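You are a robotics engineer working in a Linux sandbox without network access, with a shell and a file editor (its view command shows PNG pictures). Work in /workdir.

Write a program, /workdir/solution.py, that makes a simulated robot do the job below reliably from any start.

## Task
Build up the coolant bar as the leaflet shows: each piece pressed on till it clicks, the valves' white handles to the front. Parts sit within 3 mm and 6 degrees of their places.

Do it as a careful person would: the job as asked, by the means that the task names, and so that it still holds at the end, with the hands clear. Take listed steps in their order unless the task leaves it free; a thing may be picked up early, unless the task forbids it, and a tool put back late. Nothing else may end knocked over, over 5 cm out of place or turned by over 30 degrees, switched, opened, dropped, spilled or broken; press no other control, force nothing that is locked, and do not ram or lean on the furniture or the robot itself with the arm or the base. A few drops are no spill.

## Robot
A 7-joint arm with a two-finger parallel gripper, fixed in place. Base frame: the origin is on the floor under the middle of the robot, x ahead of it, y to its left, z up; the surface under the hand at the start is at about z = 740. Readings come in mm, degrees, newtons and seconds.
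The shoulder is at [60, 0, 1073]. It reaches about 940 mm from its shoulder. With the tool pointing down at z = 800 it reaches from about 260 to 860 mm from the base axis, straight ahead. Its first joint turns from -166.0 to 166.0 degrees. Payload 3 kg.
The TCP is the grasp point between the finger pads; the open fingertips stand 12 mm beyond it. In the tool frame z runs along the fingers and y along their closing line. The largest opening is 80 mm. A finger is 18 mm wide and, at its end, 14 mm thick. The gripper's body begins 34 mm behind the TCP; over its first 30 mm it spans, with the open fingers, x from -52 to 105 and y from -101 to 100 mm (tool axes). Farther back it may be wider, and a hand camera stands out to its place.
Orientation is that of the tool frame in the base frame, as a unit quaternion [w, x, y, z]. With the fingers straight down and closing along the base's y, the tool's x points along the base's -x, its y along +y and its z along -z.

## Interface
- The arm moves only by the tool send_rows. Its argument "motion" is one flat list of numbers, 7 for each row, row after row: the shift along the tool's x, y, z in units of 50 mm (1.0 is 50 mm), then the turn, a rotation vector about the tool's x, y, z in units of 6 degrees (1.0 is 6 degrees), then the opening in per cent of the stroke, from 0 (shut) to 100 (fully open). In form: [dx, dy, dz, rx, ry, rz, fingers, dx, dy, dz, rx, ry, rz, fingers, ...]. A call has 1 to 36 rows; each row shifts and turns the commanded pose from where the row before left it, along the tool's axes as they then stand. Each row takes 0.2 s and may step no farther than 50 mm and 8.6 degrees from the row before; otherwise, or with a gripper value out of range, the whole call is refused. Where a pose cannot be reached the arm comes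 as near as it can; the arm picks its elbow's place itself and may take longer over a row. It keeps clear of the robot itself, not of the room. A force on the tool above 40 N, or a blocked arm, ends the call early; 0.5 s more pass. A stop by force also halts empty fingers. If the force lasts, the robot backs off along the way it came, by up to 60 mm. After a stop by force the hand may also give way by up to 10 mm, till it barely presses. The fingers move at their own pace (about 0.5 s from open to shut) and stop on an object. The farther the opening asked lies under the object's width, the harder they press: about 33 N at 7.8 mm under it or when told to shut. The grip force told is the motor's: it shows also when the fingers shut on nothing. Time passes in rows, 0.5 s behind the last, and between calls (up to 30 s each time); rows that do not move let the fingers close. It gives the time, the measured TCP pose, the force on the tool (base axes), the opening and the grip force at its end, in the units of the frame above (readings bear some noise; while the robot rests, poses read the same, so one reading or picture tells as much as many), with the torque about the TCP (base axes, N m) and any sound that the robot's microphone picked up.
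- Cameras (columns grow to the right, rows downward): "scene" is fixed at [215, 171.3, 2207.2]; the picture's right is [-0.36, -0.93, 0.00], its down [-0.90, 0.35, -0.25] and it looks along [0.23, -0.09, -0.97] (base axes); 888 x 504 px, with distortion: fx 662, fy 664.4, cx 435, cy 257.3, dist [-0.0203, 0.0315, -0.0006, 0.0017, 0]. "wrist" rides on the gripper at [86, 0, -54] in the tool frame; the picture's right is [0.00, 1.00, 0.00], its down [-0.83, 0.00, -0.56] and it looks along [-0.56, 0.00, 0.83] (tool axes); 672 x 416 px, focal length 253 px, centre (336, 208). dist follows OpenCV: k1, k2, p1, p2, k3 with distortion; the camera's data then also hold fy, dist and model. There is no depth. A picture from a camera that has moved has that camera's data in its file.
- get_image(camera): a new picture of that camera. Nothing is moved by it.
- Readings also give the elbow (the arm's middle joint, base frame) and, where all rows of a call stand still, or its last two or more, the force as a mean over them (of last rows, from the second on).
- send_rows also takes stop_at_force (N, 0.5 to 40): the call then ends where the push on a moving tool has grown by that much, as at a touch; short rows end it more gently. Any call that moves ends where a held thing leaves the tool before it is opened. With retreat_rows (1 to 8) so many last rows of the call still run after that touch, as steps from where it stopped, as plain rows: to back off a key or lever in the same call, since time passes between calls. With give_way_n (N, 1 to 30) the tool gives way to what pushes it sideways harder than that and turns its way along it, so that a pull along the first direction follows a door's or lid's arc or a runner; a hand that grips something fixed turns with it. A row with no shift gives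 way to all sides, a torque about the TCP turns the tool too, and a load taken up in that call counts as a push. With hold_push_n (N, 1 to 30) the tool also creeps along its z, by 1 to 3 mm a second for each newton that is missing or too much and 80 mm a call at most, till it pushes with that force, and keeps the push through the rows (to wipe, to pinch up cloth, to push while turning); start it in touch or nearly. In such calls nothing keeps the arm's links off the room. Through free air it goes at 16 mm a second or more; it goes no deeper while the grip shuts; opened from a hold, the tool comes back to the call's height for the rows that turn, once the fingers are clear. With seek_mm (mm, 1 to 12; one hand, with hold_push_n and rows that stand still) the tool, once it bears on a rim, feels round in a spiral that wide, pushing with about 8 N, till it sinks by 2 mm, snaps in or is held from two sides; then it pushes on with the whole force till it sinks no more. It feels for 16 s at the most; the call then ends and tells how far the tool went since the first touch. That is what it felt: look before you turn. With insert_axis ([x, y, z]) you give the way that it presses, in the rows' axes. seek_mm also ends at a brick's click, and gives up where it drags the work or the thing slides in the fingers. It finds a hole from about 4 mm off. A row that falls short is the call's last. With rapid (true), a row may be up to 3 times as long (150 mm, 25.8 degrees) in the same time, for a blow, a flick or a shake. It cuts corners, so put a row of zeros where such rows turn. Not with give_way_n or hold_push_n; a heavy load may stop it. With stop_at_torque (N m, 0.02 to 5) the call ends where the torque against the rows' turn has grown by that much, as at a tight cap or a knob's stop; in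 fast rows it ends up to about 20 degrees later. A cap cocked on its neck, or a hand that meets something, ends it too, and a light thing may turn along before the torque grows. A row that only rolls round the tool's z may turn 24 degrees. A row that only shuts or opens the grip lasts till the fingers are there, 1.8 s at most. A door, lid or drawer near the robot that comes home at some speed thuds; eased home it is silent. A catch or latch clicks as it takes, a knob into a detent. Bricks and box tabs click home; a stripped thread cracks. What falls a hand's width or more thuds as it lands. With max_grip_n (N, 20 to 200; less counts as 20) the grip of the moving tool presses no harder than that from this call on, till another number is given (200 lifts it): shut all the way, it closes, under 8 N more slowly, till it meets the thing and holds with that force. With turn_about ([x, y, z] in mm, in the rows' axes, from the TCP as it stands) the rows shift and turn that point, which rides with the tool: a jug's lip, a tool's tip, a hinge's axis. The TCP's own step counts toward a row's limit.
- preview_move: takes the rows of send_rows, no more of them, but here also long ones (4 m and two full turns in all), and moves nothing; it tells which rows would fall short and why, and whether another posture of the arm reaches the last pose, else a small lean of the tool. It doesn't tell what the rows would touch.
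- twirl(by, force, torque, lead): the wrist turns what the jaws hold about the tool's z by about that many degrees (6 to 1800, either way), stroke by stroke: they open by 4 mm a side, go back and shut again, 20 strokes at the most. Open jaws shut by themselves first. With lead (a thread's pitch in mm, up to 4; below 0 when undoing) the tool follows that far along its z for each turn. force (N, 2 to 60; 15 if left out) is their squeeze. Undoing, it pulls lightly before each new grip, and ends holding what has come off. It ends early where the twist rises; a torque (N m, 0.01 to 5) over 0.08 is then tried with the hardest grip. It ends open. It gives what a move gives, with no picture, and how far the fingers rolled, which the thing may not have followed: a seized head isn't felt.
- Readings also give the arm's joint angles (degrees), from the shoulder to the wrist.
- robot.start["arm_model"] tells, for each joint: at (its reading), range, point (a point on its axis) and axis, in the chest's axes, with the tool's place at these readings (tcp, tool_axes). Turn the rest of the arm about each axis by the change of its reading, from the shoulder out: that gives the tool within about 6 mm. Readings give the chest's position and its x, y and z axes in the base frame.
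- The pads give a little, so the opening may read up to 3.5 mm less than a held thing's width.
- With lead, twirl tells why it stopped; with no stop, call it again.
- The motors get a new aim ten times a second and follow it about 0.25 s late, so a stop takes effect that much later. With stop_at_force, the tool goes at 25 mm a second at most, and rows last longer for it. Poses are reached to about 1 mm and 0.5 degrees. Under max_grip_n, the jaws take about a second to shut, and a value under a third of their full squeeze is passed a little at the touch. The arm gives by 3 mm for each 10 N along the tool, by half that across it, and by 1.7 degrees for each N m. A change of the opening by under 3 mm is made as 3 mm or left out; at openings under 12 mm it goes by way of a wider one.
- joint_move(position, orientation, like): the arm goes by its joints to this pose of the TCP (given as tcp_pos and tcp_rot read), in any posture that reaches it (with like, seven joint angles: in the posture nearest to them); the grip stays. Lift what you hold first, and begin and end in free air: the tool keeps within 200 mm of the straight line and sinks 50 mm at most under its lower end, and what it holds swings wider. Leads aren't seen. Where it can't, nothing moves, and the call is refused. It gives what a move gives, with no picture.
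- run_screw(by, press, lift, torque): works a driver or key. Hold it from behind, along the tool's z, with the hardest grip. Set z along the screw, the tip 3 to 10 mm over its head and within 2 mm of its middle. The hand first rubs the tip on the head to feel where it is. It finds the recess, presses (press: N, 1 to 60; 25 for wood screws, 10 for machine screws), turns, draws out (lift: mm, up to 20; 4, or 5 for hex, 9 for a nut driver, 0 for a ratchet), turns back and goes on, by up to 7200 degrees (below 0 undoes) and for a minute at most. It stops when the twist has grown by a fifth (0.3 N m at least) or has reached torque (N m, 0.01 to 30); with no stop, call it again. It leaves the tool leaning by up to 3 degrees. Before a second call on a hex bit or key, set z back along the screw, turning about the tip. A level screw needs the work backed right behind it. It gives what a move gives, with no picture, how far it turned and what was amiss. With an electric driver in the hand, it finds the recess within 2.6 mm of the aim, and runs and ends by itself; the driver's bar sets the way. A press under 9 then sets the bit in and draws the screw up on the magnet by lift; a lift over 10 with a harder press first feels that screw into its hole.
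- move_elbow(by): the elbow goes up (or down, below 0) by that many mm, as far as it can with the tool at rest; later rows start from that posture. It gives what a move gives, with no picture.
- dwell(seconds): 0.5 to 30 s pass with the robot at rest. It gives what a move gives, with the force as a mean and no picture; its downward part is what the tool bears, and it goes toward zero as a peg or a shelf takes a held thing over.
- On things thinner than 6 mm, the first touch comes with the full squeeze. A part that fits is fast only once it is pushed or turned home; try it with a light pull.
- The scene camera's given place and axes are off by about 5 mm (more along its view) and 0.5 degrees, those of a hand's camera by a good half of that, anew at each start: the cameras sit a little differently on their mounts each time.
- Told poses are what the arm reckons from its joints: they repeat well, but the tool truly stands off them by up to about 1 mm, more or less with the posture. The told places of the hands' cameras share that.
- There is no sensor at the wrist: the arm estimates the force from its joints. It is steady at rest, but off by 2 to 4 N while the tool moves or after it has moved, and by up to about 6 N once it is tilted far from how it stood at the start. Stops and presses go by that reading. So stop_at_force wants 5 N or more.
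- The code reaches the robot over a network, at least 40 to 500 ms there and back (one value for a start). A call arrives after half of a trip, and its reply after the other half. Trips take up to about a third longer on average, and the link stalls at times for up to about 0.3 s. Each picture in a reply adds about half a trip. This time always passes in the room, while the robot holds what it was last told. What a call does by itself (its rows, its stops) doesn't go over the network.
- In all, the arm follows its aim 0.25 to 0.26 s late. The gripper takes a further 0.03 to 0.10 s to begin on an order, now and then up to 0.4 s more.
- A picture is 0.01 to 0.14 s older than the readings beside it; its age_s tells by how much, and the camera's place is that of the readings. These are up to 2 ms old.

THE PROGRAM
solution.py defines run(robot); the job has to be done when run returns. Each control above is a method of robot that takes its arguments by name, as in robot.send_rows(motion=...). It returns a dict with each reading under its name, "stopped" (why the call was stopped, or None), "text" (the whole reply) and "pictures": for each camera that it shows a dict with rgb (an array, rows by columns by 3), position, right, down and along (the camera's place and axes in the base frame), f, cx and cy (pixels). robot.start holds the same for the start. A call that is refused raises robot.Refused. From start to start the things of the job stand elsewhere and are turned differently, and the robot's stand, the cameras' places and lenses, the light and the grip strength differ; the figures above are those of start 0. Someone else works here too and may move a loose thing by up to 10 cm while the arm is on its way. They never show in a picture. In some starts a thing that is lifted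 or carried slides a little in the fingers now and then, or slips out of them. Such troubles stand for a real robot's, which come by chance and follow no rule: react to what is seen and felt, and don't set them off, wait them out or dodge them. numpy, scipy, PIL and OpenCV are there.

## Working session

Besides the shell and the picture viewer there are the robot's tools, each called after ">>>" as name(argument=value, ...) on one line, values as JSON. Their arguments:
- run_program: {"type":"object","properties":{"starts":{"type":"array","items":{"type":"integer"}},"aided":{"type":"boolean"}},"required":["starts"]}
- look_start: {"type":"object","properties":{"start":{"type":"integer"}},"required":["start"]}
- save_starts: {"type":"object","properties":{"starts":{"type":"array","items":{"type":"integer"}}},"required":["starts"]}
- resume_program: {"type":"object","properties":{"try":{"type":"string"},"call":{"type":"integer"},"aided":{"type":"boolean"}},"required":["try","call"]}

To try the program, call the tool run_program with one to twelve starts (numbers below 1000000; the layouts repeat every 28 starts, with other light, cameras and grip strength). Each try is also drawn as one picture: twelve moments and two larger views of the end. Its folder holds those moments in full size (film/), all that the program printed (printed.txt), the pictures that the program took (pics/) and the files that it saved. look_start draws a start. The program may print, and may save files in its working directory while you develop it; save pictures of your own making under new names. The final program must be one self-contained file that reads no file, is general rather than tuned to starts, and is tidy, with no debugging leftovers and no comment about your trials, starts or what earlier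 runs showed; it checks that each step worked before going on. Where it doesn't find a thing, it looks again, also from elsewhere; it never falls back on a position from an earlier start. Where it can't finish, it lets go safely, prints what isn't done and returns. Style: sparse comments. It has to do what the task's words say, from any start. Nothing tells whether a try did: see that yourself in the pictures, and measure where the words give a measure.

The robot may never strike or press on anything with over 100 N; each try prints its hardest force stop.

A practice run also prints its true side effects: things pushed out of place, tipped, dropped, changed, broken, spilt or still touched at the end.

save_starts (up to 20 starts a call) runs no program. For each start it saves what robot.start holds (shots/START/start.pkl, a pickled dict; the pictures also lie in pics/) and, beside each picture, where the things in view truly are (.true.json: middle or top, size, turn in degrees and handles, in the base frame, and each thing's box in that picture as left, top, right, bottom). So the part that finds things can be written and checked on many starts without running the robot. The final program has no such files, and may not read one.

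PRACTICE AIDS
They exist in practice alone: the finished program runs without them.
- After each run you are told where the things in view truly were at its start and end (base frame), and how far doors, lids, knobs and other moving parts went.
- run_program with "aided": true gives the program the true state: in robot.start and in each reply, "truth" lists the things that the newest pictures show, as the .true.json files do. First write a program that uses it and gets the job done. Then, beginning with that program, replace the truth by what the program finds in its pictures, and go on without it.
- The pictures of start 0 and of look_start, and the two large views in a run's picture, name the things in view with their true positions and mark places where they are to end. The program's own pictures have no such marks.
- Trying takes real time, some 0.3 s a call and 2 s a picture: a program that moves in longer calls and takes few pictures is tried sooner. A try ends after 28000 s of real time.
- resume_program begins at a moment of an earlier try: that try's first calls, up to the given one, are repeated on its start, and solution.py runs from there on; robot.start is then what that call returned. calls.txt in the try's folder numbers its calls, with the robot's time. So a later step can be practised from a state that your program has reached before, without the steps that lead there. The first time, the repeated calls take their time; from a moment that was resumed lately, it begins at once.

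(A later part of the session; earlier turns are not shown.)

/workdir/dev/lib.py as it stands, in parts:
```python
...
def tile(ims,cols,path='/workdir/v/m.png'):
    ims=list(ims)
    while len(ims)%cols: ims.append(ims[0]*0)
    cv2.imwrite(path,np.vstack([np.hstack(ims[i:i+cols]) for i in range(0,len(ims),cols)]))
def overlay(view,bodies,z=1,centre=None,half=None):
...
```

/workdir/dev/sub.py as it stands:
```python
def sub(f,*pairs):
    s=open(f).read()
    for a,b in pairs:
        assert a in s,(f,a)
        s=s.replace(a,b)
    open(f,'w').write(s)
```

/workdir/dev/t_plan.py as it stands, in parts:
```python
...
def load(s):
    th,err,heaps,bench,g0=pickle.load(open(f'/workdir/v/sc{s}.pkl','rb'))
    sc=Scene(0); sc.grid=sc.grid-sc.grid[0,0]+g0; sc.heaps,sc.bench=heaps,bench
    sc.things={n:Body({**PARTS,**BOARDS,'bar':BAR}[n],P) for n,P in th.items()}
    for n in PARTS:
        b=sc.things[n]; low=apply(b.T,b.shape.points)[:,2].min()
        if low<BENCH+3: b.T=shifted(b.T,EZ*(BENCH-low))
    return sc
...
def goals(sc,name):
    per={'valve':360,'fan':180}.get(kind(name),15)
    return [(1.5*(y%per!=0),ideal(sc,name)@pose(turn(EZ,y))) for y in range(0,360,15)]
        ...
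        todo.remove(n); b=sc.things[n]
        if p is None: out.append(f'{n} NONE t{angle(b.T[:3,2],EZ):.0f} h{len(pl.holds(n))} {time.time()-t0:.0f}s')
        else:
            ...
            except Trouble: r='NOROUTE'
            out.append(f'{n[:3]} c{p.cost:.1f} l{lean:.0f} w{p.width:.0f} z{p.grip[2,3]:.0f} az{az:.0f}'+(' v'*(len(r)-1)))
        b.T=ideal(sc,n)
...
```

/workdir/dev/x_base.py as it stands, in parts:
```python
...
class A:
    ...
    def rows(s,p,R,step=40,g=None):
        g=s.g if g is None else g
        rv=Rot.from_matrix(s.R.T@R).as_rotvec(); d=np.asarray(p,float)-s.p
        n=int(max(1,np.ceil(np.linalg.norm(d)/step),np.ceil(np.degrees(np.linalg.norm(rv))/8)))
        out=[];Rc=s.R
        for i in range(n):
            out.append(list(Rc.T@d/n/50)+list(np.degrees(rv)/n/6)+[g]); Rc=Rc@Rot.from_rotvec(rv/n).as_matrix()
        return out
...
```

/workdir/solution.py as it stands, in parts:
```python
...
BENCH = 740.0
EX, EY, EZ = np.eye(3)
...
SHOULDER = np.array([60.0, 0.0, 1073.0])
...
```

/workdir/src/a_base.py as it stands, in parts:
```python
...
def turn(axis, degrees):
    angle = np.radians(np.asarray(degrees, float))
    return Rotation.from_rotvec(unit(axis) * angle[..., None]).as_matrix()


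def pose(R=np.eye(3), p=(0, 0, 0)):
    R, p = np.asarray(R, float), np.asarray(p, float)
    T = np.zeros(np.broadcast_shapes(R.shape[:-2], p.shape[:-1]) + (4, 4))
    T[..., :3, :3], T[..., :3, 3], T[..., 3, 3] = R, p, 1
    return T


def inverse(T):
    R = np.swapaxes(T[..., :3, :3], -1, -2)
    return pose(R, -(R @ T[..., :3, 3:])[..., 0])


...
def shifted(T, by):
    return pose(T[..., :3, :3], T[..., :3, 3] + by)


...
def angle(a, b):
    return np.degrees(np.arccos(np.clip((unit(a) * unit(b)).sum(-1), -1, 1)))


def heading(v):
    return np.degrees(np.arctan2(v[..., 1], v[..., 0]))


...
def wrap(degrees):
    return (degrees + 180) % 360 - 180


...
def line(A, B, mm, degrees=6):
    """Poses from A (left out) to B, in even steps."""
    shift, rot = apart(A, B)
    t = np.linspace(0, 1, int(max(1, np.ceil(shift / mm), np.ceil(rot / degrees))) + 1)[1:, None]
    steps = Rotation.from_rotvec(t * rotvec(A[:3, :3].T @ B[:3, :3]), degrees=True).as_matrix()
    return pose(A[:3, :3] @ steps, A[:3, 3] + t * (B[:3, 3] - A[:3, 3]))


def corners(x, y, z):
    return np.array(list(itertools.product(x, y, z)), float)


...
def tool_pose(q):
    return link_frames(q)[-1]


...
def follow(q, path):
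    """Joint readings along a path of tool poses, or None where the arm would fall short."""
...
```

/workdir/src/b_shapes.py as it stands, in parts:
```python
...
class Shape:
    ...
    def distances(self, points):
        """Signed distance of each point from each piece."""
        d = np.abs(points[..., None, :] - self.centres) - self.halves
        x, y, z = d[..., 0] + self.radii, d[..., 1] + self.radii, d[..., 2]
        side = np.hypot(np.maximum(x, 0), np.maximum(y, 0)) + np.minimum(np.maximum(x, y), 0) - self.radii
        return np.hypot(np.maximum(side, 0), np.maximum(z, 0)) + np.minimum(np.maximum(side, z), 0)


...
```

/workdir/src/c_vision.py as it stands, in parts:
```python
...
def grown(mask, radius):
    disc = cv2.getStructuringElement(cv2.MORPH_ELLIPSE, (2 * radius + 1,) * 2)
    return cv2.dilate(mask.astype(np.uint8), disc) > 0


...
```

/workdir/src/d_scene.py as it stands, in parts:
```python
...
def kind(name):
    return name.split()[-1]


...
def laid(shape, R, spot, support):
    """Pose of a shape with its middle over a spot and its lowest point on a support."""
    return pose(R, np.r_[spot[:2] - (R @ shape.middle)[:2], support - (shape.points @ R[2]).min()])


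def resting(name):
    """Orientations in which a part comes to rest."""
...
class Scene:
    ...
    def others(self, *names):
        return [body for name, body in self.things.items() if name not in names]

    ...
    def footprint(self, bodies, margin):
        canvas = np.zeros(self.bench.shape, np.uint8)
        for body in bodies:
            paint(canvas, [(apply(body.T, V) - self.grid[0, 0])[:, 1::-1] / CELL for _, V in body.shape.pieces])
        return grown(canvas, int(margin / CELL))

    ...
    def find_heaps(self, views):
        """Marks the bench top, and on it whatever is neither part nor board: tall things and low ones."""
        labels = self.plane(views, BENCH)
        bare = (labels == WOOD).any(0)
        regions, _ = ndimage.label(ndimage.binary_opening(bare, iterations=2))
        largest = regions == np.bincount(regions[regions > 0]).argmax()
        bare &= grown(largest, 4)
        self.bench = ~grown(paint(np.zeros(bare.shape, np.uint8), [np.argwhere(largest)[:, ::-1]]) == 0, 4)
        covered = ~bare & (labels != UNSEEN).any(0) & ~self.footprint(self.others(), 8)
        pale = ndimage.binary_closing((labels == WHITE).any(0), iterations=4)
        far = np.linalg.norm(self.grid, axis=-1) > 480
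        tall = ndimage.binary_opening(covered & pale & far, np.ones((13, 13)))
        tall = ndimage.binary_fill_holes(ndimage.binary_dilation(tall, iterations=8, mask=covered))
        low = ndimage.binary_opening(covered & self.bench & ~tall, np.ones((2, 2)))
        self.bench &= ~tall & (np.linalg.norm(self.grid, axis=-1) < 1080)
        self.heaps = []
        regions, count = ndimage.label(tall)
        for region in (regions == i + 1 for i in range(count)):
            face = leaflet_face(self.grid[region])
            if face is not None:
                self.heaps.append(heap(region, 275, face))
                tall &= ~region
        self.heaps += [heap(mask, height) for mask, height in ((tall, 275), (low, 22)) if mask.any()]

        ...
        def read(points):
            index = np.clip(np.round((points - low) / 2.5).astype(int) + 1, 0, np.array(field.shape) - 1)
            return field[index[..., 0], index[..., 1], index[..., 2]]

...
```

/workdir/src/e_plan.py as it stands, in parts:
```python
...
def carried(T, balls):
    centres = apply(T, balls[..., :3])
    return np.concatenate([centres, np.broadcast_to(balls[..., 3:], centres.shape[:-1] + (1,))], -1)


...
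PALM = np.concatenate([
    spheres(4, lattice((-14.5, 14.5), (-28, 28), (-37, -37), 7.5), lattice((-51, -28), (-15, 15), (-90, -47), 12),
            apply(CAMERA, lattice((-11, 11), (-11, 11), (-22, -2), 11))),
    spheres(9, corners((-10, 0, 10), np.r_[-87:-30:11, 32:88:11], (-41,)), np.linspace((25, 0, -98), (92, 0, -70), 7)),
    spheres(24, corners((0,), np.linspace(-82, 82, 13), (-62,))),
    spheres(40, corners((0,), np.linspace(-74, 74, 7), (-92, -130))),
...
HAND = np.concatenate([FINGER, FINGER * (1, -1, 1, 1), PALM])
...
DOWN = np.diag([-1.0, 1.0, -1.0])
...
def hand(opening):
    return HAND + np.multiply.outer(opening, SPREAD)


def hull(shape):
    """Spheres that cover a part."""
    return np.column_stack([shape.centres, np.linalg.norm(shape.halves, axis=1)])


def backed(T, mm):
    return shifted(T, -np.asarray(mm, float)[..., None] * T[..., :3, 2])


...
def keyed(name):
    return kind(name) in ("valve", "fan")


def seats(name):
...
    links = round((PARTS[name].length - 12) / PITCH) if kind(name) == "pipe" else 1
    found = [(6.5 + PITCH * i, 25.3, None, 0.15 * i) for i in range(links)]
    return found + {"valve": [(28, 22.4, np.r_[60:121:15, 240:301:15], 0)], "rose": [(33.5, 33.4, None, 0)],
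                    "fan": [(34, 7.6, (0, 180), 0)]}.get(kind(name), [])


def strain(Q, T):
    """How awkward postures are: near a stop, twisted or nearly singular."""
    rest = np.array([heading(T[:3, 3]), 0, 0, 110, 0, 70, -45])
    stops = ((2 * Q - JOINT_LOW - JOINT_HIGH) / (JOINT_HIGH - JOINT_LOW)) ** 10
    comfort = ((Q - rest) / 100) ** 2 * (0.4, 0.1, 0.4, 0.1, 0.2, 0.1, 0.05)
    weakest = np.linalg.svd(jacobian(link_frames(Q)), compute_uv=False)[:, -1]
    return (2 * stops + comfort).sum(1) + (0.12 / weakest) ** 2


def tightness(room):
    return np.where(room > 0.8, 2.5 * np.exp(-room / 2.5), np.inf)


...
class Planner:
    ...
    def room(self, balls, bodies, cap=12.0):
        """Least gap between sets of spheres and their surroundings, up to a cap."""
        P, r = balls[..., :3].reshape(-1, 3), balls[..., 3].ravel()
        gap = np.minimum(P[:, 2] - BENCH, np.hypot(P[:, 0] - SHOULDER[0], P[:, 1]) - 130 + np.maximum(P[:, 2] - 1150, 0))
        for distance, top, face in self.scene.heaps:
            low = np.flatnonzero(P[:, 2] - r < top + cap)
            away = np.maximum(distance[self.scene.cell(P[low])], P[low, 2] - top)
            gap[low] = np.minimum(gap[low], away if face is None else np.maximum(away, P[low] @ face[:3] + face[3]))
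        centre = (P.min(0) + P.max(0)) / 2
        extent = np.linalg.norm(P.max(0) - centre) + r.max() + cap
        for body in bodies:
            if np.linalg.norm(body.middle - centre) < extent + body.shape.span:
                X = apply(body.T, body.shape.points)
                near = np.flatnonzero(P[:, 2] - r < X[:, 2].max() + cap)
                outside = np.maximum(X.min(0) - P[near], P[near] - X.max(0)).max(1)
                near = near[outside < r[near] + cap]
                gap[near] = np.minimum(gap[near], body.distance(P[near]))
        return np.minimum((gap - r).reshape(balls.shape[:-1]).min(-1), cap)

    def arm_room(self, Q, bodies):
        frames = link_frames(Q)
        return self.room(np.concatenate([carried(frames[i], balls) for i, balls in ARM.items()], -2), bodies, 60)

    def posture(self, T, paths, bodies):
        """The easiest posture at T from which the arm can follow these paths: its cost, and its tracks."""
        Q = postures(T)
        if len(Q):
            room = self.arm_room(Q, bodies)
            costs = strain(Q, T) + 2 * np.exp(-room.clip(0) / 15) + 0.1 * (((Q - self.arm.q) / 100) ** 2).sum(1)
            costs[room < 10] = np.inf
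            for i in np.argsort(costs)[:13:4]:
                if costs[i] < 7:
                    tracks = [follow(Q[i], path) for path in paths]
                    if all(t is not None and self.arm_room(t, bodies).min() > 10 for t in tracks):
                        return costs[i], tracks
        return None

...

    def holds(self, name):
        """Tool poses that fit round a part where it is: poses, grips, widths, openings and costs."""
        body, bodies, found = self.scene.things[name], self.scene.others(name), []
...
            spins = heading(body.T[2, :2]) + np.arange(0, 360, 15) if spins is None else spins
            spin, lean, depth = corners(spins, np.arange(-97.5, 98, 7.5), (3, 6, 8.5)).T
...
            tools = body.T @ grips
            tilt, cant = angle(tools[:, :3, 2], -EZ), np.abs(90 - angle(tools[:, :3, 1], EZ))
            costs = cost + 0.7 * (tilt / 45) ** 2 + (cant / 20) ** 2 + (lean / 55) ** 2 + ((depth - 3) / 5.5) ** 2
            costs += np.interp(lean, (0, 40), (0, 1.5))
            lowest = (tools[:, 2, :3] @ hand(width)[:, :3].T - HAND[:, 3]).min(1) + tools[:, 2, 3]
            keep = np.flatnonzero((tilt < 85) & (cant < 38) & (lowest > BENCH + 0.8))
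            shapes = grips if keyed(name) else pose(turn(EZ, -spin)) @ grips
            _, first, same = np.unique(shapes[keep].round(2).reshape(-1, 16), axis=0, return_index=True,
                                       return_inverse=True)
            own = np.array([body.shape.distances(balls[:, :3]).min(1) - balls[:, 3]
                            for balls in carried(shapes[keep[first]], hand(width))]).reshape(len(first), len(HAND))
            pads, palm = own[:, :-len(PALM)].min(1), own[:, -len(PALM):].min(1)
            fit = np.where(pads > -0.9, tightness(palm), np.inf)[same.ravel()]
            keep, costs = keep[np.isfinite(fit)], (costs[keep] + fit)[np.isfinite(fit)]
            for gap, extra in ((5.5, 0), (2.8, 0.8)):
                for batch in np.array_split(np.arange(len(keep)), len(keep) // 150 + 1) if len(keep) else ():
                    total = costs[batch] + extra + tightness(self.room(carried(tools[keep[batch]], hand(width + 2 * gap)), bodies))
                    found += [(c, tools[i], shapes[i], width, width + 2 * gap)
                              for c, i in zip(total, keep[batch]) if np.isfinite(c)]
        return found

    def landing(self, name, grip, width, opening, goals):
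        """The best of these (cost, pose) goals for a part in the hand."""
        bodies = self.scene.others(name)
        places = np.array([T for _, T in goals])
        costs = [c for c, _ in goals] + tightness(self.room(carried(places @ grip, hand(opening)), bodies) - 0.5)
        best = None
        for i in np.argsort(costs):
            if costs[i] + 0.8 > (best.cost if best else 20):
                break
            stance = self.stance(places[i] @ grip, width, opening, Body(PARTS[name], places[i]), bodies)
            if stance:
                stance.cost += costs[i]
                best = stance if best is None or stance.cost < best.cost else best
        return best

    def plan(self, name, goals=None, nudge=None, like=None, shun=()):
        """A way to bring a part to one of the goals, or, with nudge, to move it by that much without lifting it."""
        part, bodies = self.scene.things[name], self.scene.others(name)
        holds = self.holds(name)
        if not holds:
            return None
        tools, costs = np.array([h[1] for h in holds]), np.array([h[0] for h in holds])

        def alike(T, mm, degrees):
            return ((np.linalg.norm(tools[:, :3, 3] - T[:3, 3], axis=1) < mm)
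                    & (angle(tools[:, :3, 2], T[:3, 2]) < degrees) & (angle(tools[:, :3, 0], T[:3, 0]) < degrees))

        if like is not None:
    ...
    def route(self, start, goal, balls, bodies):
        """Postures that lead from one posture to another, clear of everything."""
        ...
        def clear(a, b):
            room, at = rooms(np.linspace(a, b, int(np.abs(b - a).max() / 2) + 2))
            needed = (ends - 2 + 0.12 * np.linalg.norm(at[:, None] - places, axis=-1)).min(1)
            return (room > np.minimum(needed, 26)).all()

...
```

```bash
cd /workdir; cat > /tmp/a.py <<'E'
exec(open("/workdir/dev/t_plan.py").read().split("\nif __name__")[0])
for s in (0,1,2,5):
    sc=load(s); regions,count=ndimage.label(sc.heaps[0][0]<0)
    for i in range(count):
        spots=sc.grid[regions==i+1]; rim = cv2.approxPolyDP(cv2.convexHull(spots[:, :2].astype(np.float32)), 10, True)[:, 0]
        if len(spots)>3000: print(s,len(spots),rim.astype(int).tolist())
sc=load(0); pl=Planner(sc,FakeArm); n='cap'; p=pl.plan(n,goals(sc,n))
balls=np.r_[hand(p.width),carried(inverse(p.grip),hull(PARTS[n]))]
for q in (p.start.up,p.end.up):
    T=tool_pose(q); print(q,T[:3,3],pl.room(carried(T[None],balls),sc.others(n),30),pl.arm_room(q[None],sc.others(n)))
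    for h in (50,100,200):
        tr=follow(q,line(T,shifted(T,h*EZ),40)); print(h,tr if tr is None else tr[-1])
Q=np.linspace(p.start.up,p.end.up,20);print(pl.room(carried(tool_pose(Q),balls),sc.others(n),30),pl.arm_room(Q,sc.others(n)))
E
python3 /tmp/a.py
```

```text
0 62101 [[309, 844], [321, 720], [981, -699], [1149, -855], [1505, -855], [1505, 860], [421, 860]]
1 61397 [[249, 870], [273, 746], [981, -649], [1169, -837], [1505, -837], [1505, 830], [1489, 878]]
2 5981 [[-155, 1184], [-219, 1188], [-415, 1148], [-431, 1132], [-407, 848], [-379, 820], [-219, 844], [-71, 992], [-87, 1120]]
2 41632 [[1284, 552], [1284, 1120], [1216, 1220], [956, 1344], [-3, 1344], [-39, 1296], [-43, 1216], [-27, 1152], [476, 636], [740, 400], [1268, 536]]
5 48300 [[1369, 422], [1369, 846], [1313, 1094], [1217, 1254], [-102, 1254], [-222, 874], [-138, 774], [817, 406], [1225, 398], [1353, 406]]
[ 18.5  38.9  -3.  102.3   3.1  37.7  -2.8] [695.8 178.5 815.2] [30.] [59.9]
50 [ 18.8  33.5  -3.4 102.9   2.8  42.4  -2.5]
100 [ 19.   28.8  -3.7 102.4   2.4  47.6  -2.3]
200 [19.2 21.6 -4.  97.9  1.7 59.4 -1.9]
[ -31.5   20.7   33.9  129.8  -20.3   34.5 -162.3] [594.4  31.9 865. ] [14.8] [32.1]
50 [ -34.9   14.    38.2  129.6  -13.4   40.1 -167.1]
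100 [ -37.3    7.6   41.1  128.1   -6.9   46.3 -171.6]
200 [ -39.3   -2.3   42.3  121.5    1.8   60.2 -177.8]
[30.  30.  30.  30.  30.  28.4 30.  30.  30.  30.  28.7 26.6 20.1 12.9  7.1  3.4  2.6  4.6  8.9 14.8] [59.9 59.2 58.5 57.7 56.7 55.7 54.6 53.4 52.1 50.8 49.3 47.7 46.1 44.4 42.5 40.6 38.6 36.5 34.3 32.1]
```

```bash
cd /workdir; python3 - <<'E'
exec(open('dev/sub.py').read())
sub('src/d_scene.py',
('''        self.bench &= ~tall & (np.linalg.norm(self.grid, axis=-1) < 1080)
        self.heaps = []
        regions, count = ndimage.label(tall)
''','''        regions, count = ndimage.label(tall & self.bench)
        self.bench &= ~tall & (np.linalg.norm(self.grid, axis=-1) < 1080)
        self.heaps = []
'''),('''                tall &= ~region
''','''                tall &= ~grown(region, 6)
'''))
E
cat > dev/t_heaps.py <<'E'
exec(open('/workdir/dev/t_dbg.py').read().split("\nif __name__")[0])
for s in SURVEYED:
    sc,V,T=load(s); sc.find_heaps(V); print(s,[f is not None for _,_,f in sc.heaps],end=' ')
    pickle.dump(({n:b.T for n,b in sc.things.items()},V[0].lens.error,sc.heaps,sc.bench,sc.grid[0,0]),open(f'/workdir/v/sc{s}.pkl','wb'))
E
python3 dev/t_heaps.py; cat > /tmp/a.py <<'E'
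exec(open("/workdir/dev/t_plan.py").read().split("\nif __name__")[0])
src=open('/workdir/src/e_plan.py').read().replace("            return (room > np.minimum(needed, 26)).all()","            k=(room-np.minimum(needed,26)).argmin(); print(k,len(room),room[k].round(1),needed[k].round(1),end='; ')\n            return (room > np.minimum(needed, 26)).all()")
exec(src)
sc=load(0); pl=Planner(sc,FakeArm); n='cap'; p=pl.plan(n,goals(sc,n))
balls=np.r_[hand(p.width),carried(inverse(p.grip),hull(PARTS[n]))]
print(pl.route(p.start.up,p.end.up,balls,sc.others(n)))
E
python3 /tmp/a.py 2>&1 | cut -c1-900
```

```text
0 [True, False, False] 1 [True, False, False] 2 [True, False, False] 3 [True, False, False] 4 [True, False, False] 5 [True, False, False] 6 [True, False, False] 7 [True, False, False] 8 [True, False, False] 9 [True, False, False] 10 [True, False, False] 11 [True, False, False] 12 [True, False, False] 14 [True, False, False] 17 [True, False, False] 65 81 2.7 16.9; 0 5 30.0 28.0; 64 81 5.6 16.4; 4 5 14.4 16.9; 0 8 30.0 28.0; 70 83 11.7 15.4; 11 14 -32.0 24.9; 0 8 30.0 28.0; 69 82 9.8 15.6; 9 10 -24.3 22.9; 0 9 30.0 28.0; 68 82 11.2 15.3; 10 11 -28.5 23.9; 11 12 26.5 37.2; 74 83 14.1 14.5; 10 24 -32.8 26.1; 10 11 -4.8 48.7; 11 16 -35.9 28.6; 16 17 -11.9 49.5; 11 15 -34.6 32.8; 12 13 7.4 46.3; 13 17 -32.8 35.9; 18 19 -35.9 54.6; 11 15 -33.9 28.0; 20 21 -21.6 64.9; 12 15 -36.0 35.6; 15 16 -35.9 51.0; 10 23 -33.0 26.7; 13 16 -32.8 49.1; 10 26 -32.6 31.5; 20 25 -33.9 46.7; 16 17 -16.5 44.7; 18 19 -30.3 59.2; 11 28 -33.1 31.0; 14 18 -34.9 41.7; 12 21 -35.7 35.8; 22 23 -10.8 68.9; 10 28 -32.4 26.1; 12 20 -33.4 43.4; 14 20 -34.7 37.7; 19 20 21.8 50.4; 11 13 -33.3 30.3; 14 20 -35.2 53.9; 11 24 -34.1 26.9; 16 17 -2.4 39.5; 10 28 -32.6 28.9; 20 23 -35.1 36.1; 12 23 -33.6 36.5; 18 19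 -1.4 52.6; 15 22 -33.3 40.2; 14 20 -35.9 46.2; 11 15 -35.5 32
  File "/tmp/a.py", line 6, in <module>
    print(pl.route(p.start.up,p.end.up,balls,sc.others(n)))
          ~~~~~~~~^^^^^^^^^^^^^^^^^^^^^^^^^^^^^^^^^^^^^^^^
  File "<string>", line 277, in route
Trouble: no clear way for the arm
```

```bash
cd /workdir; python3 - <<'E'
exec(open('dev/sub.py').read())
sub('src/e_plan.py',
('''        gap = np.minimum(P[:, 2] - BENCH, np.hypot(P[:, 0] - SHOULDER[0], P[:, 1]) - 130 + np.maximum(P[:, 2] - 1150, 0))
''','''        column = np.hypot(P[:, 0] - SHOULDER[0], P[:, 1]) - 130 + 3 * np.maximum(P[:, 2] - SHOULDER[2] - 70, 0)
        gap = np.minimum(P[:, 2] - BENCH, column)
'''))
sub('dev/t_plan.py',("            out.append(f'{n[:3]} c","            if p.cost>6.5 or len(r)>5: out.append(f'{n[:3]} c"),("c{p.cost:.1f} l","c{p.cost:.1f}({p.start.cost:.1f},{p.end.cost:.1f}) l"))
E
export OMP_NUM_THREADS=1
(python3 dev/t_plan.py 0 1 2 3 4 5 6 7 > v/c.txt 2>&1) & (python3 dev/t_plan.py 8 9 10 11 12 14 17 > v/d.txt 2>&1) & wait; cat v/c.txt v/d.txt
```

```text
0 37s sho c8.5(2.1,3.6) l-60 w25 z31 az75 v v; fan c8.2(0.3,4.9) l-82 w25 z7 az109 v v; jet NONE t104 h20 1s
1 37s red valve NONE t94 h134 6s; fan NONE t104 h0 0s
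2 40s red c9.0(5.3,0.9) l-30 w22 z35 az105 v; gre c12.2(2.7,4.5) l82 w25 z7 az83 v; sho c9.5(0.5,2.0) l-90 w25 z28 az75 v v; med c8.9(0.5,1.6) l90 w25 z7 az120 v v; fan c11.1(1.3,3.4) l-98 w25 z5 az104 v v v v v; jet c7.2(0.9,2.6) l-98 w25 z6 az75 v
3 34s gre c6.9(1.6,2.6) l-53 w25 z10 az-163 v v; yellow valve NONE t92 h18 2s; sho c6.8(1.4,2.6) l-60 w25 z31 az75 v v; fan c7.3(0.9,3.1) l-90 w25 z7 az88 v v v v; jet NONE t106 h70 1s
4 26s cap NONE t172 h0 0s; gre c7.0(0.8,3.3) l-53 w25 z12 az167 v v; sho c8.6(1.8,2.1) l90 w25 z7 az75 v; rose NONE t177 h0 0s; fan NONE t102 h0 0s
5 27s gre c6.8(0.8,3.1) l-53 w25 z12 az-179 v v; yellow valve NONE t92 h36 4s; red valve NONE t93 h0 1s; fan c7.3(1.5,2.8) l-68 w25 z9 az97 v v; jet NONE t107 h72 1s
6 33s gre c7.5(0.8,3.7) l-53 w25 z12 az106 v; red valve NONE t92 h6 1s; jet c7.4(1.2,1.6) l-68 w25 z9 az-150 v v v; fan NONE t103 h0 0s
7 22s fan c6.8(0.7,2.6) l-90 w25 z7 az88 v; ros c6.5(1.6,1.1) l-98 w25 z6 az180 v v; jet NONE t105 h14 1s
8 26s cap NONE t1 h10 1s; gre c6.9(1.8,2.1) l-53 w25 z12 az-164 v v; red valve NONE t95 h6 1s; jet NONE t105 h0 1s; fan NONE t103 h0 0s
9 28s cap NONE t5 h100 1s; gre c10.8(0.7,3.7) l75 w25 z9 az117 v v; yellow valve NONE t94 h0 1s; med c7.1(0.6,1.2) l90 w25 z6 az120 v; short pipe NONE t90 h156 2s; rose NONE t175 h0 1s; fan NONE t105 h30 2s
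10 34s red valve NONE t92 h46 3s; fan c6.8(0.5,2.6) l-98 w25 z6 az83 v v v v
11 33s gre c10.5(1.2,4.5) l75 w25 z8 az114 v v; medium pipe NONE t90 h0 2s; fan c7.6(2.0,2.4) l-53 w25 z10 az84 v v; rose NONE t175 h0 0s
12 35s red c10.2(0.9,4.4) l82 w25 z7 az76 v v; gre c9.0(1.0,3.8) l68 w25 z9 az106 v; sho c7.5(0.3,2.4) l90 w25 z7 az90 v v; fan c7.5(0.5,3.4) l-98 w25 z6 az89 v v; jet NONE t102 h0 0s
14 31s gre c8.5(1.4,3.2) l-53 w25 z10 az171 v v; short pipe NONE t90 h20 1s; jet NONE t105 h0 0s
17 27s med c8.5(1.8,1.1) l-98 w25 z48 az120 v v; fan c9.0(0.4,2.4) l-98 w25 z5 az108 v; jet NONE t105 h9 1s
```

```bash
cd /workdir; python3 - <<'E'
exec(open('dev/sub.py').read())
sub('src/e_plan.py',
('''    def holds(self, name):
        """Tool poses that fit round a part where it is: poses, grips, widths, openings and costs."""''','''    def holds(self, name, leans):
        """Ways to hold a part where it is, each as cost, tool pose, grip, width and opening."""'''),
('corners(spins, np.arange(-97.5, 98, 7.5), (3, 6, 8.5))','corners(spins, leans, (3, 6, 8.5))'),
('''(cant / 20) ** 2 + (lean / 55) ** 2 + ((depth - 3) / 5.5) ** 2
''','''(cant / 20) ** 2 + 0.7 * ((depth - 3) / 5.5) ** 2
'''),
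('''            costs += np.interp(lean, (0, 40), (0, 1.5))
''','''            costs += np.interp(lean, (0, 40), (0, 1.5)) + (lean / 55) ** 2 * (max(leans) < 120)
'''),
('''    def plan(self, name, goals=None, nudge=None, like=None, shun=()):''','''    def parking(self, name):
        """Goals on a free stretch of the bench, from which a part is easy to take."""
        scene, goals = self.scene, []
        space = ndimage.distance_transform_edt(scene.bench & ~scene.footprint(scene.others(name), 0)) * CELL
        aside = np.abs(wrap(heading(scene.grid) - heading(scene.things["bar"].middle)))
        merit = np.minimum(space, 110) - 0.3 * np.abs(np.linalg.norm(scene.grid, axis=-1) - 520) - 0.3 * aside
        for _ in range(2):
            spot = scene.grid.reshape(-1, 3)[merit.argmax()]
            merit[np.linalg.norm(scene.grid - spot, axis=-1) < 130] = -np.inf
            for R in resting(name):
                if R[2, 2] > 0.9 and PARTS[name].length < 110:
                    goals += [(0, laid(PARTS[name], turn(EZ, yaw), spot, BENCH)) for yaw in range(0, 360, 30)]
                elif abs(R[2, 2]) < 0.9:
                    cost = 2 + 3 * (angle(R[:, 2], -spot) / 90) ** 2
                    for flip in (0,) if kind(name) == "valve" else (0, 180):
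                        goals.append((cost, laid(PARTS[name], R @ turn(EZ, flip), spot, BENCH)))
        return goals

    def plan(self, name, goals=None, nudge=None, lean=97.5, like=None, shun=()):'''),
("holds = self.holds(name)\n","holds = self.holds(name, np.arange(-lean, lean + 1, 7.5))\n"))
sub('dev/t_plan.py',("""out.append(f'{n} NONE t{angle(b.T[:3,2],EZ):.0f} h{len(pl.holds(n))} {time.time()-t0:.0f}s')""",
"""
            txt=f'{n} NONE t{angle(b.T[:3,2],EZ):.0f}'
            for tag,s2 in (('now',sc),('early',load(s))):
                p2=Planner(s2,FakeArm); r=p2.plan(n,p2.parking(n),lean=180)
                if r:
                    s2.things[n].T=r.end.T@inverse(r.grip); old=b.T; b.T=s2.things[n].T; p3=pl.plan(n,goals(sc,n))
                    txt+=f' {tag} {r.cost:.1f}->'+(f'{p3.cost:.1f}' if p3 else 'X'); break
            else: txt+=f' STUCK h{len(p2.holds(n,np.arange(-180,181,7.5)))}'
            out.append(txt)"""),("p.cost>6.5","p.cost>16.5"))
E
export OMP_NUM_THREADS=1
(python3 dev/t_plan.py 0 1 2 3 4 5 6 7 > v/c.txt 2>&1) & (python3 dev/t_plan.py 8 9 10 11 12 14 17 > v/d.txt 2>&1) & wait; cat v/c.txt v/d.txt
```

```text
0 40s jet NONE t104 now 5.1->6.0
1 53s red valve NONE t94 STUCK h174; fan NONE t104 now 4.4->8.1
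2 35s fan c10.8(1.3,3.4) l-98 w25 z5 az104 v v v v v
3 36s yellow valve NONE t92 now 4.7->8.0; jet NONE t106 now 5.4->6.0
4 72s cap NONE t172 STUCK h1024; rose NONE t177 STUCK h1558; fan NONE t102 STUCK h0
5 39s yellow valve NONE t92 now 3.9->8.6; red valve NONE t93 STUCK h0; jet NONE t107 now 5.7->5.1
6 41s red valve NONE t92 STUCK h24; fan NONE t103 STUCK h0
7 27s jet NONE t105 now 5.1->6.2
8 38s cap NONE t1 STUCK h10; red valve NONE t95 now 6.6->9.0; jet NONE t105 early 6.3->5.7; fan NONE t103 now 9.2->7.5
9 71s cap NONE t5 STUCK h100; yellow valve NONE t94 STUCK h0; short pipe NONE t90 now 11.7->5.9; rose NONE t175 STUCK h2252; fan NONE t105 early 3.9->8.3
10 45s red valve NONE t92 now 9.2->8.9
11 53s medium pipe NONE t90 STUCK h0; rose NONE t175 STUCK h2170
12 33s jet NONE t102 STUCK h0
14 39s short pipe NONE t90 early 7.8->6.4; jet NONE t105 early 3.9->5.7
17 34s jet NONE t105 early 4.1->5.8
```

```bash
cd /workdir; python3 - <<'E'
exec(open('dev/sub.py').read())
s=open('src/e_plan.py').read()
a=s.index('def seats('); b=s.index('def strain(')
s=s[:a]+'''def seats(name):
    """Where a part can be gripped: the height on its axis, the width there, the spins that fit, and a cost."""
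    length = PARTS[name].length
    ball = (length - 6.6, 18.6, None, 0.8)
    more = {"cap": [(10.5, 25.3, None, 0.5)], "rose": [(33.5, 33.4, None, 0)], "fan": [(34, 7.6, (0, 180), 0)],
            "valve": [(28, 22.4, np.r_[60:121:15, 240:301:15], 0), ball], "jet": [(10.5, 25.3, None, 0.5)],
            "pipe": [(6.5 + rise, 25.3, None, rise / 150) for rise in np.arange(PITCH, length - 25, PITCH)] + [ball]}
    return [(6.5, 25.3, None, 0)] + more[kind(name)]


'''+s[b:]
a=s.index('    def holds('); b=s.index('    def landing(')
s=s[:a]+'''    def holds(self, name, goals):
        """Ways to hold a part where it is, each as cost, tool pose, grip, width and opening."""
        body, bodies, found = self.scene.things[name], self.scene.others(name), []
        lies = np.unique(np.array([T[2] for _, T in goals]).round(2), axis=0)
        fees = [min(c for c, T in goals if np.abs(T[2] - lie).max() < 0.011) for lie in lies]
        for height, width, spins, cost in seats(name):
            if spins is None:
                spins = heading(body.T[2, :2]) + np.arange(0, 360, 15 if abs(body.T[2, 2]) > 0.7 else 7.5)
            spin, lean, depth = corners(spins, np.arange(-180, 180, 7.5), (3, 6, 8.5)).T
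            grips = backed(pose(turn(EZ, spin) @ turn(EY, lean) @ DOWN, height * EZ), depth)
            tools = body.T @ grips
            grips = grips if keyed(name) else pose(turn(EZ, -spin)) @ grips
            costs = cost + 0.7 * ((depth - 3) / 5.5) ** 2 + np.interp(lean, (0, 40, 110, 130), (0, 1.5, 1.5, 0))
            costs += slant(tools[:, 2], width)
            keep = np.flatnonzero(np.isfinite(costs))
            costs[keep] += np.min([fee + slant(lie @ grips[keep], width) for fee, lie in zip(fees, lies)], 0)
            keep = np.flatnonzero(np.isfinite(costs))
            _, first, same = np.unique(grips[keep].round(2).reshape(-1, 16), axis=0, return_index=True,
                                       return_inverse=True)
            own = np.array([body.shape.distances(balls[:, :3]).min(1) - balls[:, 3]
                            for balls in carried(grips[keep[first]], hand(width))]).reshape(len(first), len(HAND))
            pads, palm = own[:, :-len(PALM)].min(1), own[:, -len(PALM):].min(1)
            costs[keep] += np.where(pads > -0.9, tightness(palm), np.inf)[same.ravel()]
            keep = np.flatnonzero(np.isfinite(costs))
            for batch in (keep[i:i + 150] for i in range(0, len(keep), 150)):
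                for gap, extra in ((5.5, 0), (2.8, 0.8)):
                    room = self.room(carried(tools[batch], hand(width + 2 * gap)), bodies, 9)
                    found += [(c, tools[i], grips[i], width, width + 2 * gap)
                              for c, i in zip(costs[batch] + extra + tightness(room), batch) if np.isfinite(c)]
        return found

'''+s[b:]
s=s.replace('''def tightness(room):''','''def slant(rows, width):
    """Cost of tool poses, given by their third rows, for leaning; infinite where the hand would meet the bench."""
    tilt, cant = np.degrees(np.arccos(np.clip(-rows[:, 2], -1, 1))), np.degrees(np.arcsin(np.clip(rows[:, 1], -1, 1)))
    costs = np.where((tilt < 100) & (np.abs(cant) < 38), 0.7 * (tilt / 45) ** 2 + (cant / 20) ** 2, np.inf)
    able, balls = np.flatnonzero(np.isfinite(costs)), hand(width)
    lowest = (rows[able, :3] @ balls[:, :3].T - balls[:, 3]).min(1) + rows[able, 3]
    costs[able[lowest < BENCH + 0.8]] = np.inf
    return costs


def tightness(room):''')
open('src/e_plan.py','w').write(s)
sub('src/e_plan.py',
("nudge=None, lean=97.5, like","nudge=None, like"),
("self.holds(name, np.arange(-lean, lean + 1, 7.5))","self.holds(name, goals or [(0, nudge @ part.T)])"),
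("if costs[i] < 7:","if costs[i] < 14:"),
("best.cost if best else 20","best.cost if best else 30"),
("        costs = [c for c, _ in goals] + tightness(self.room(carried(places @ grip, hand(opening)), bodies) - 0.5)\n",
"""        costs = np.array([c for c, _ in goals]) + slant((places @ grip)[:, 2], width)
        able = np.flatnonzero(np.isfinite(costs))
        if len(able):
            costs[able] += tightness(self.room(carried(places[able] @ grip, hand(opening)), bodies))
            costs -= costs.min() if False else 0
"""))
s=open('src/e_plan.py').read().replace("            costs -= costs.min() if False else 0\n",""); open('src/e_plan.py','w').write(s)
sub('dev/t_plan.py',(",lean=180",""),("np.arange(-180,181,7.5)","p2.parking(n)"))
E
export OMP_NUM_THREADS=1
(python3 dev/t_plan.py 0 1 2 3 4 5 6 7 > v/c.txt 2>&1) & (python3 dev/t_plan.py 8 9 10 11 12 14 17 > v/d.txt 2>&1) & wait; cat v/c.txt v/d.txt
```

```text
0 45s jet NONE t104 now 7.1->7.7
1 36s fan NONE t104 now 6.4->11.1
2 43s 
3 63s yellow valve NONE t92 now 6.7->8.9; jet NONE t106 now 7.5->7.7
4 66s cap NONE t172 now 13.0->7.9; rose NONE t177 now 10.3->4.3; fan NONE t102 STUCK h0
5 73s yellow valve NONE t92 now 5.9->9.1; jet NONE t107 now 8.1->6.3
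6 48s fan NONE t103 STUCK h0
7 64s jet NONE t105 now 7.2->7.9
8 50s cap NONE t1 STUCK h70; red valve NONE t95 now 8.5->8.1; jet NONE t105 early 8.4->7.6; fan NONE t103 now 12.3->9.7
9 72s cap NONE t5 now 7.0->2.4; short pipe NONE t90 now 13.9->7.7; rose NONE t175 now 8.7->5.1; fan NONE t105 early 5.9->10.1
10 44s 
11 60s medium pipe NONE t90 STUCK h12; rose NONE t175 now 8.8->4.9
12 51s jet NONE t102 STUCK h0
14 73s jet NONE t105 early 6.0->7.7
17 64s jet NONE t105 early 6.1->7.6
```

```bash
cd /workdir; cat > dev/t_zoom.py <<'E'
exec(open('/workdir/dev/t_dbg.py').read().split("\nif __name__")[0])
ims=[]
for a in sys.argv[1:]:
    s,n=a.split(':'); n=n.replace('_',' '); sc,V,T=load(int(s)); c=sc.things[n].middle; k=0
    for v in sorted(V,key=lambda v:np.linalg.norm(v.eye-c)):
        if v.at(c[None,None])[0,0]==UNSEEN or k==3: continue
        ims.append(cv2.resize(overlay(v,[],4,c,50),(330,330),interpolation=cv2.INTER_AREA)); k+=1
tile(ims,6)
E
python3 dev/t_zoom.py 4:fan 6:fan 8:cap 11:medium_pipe 12:jet 9:yellow_valve
```

```text
(no output)
```

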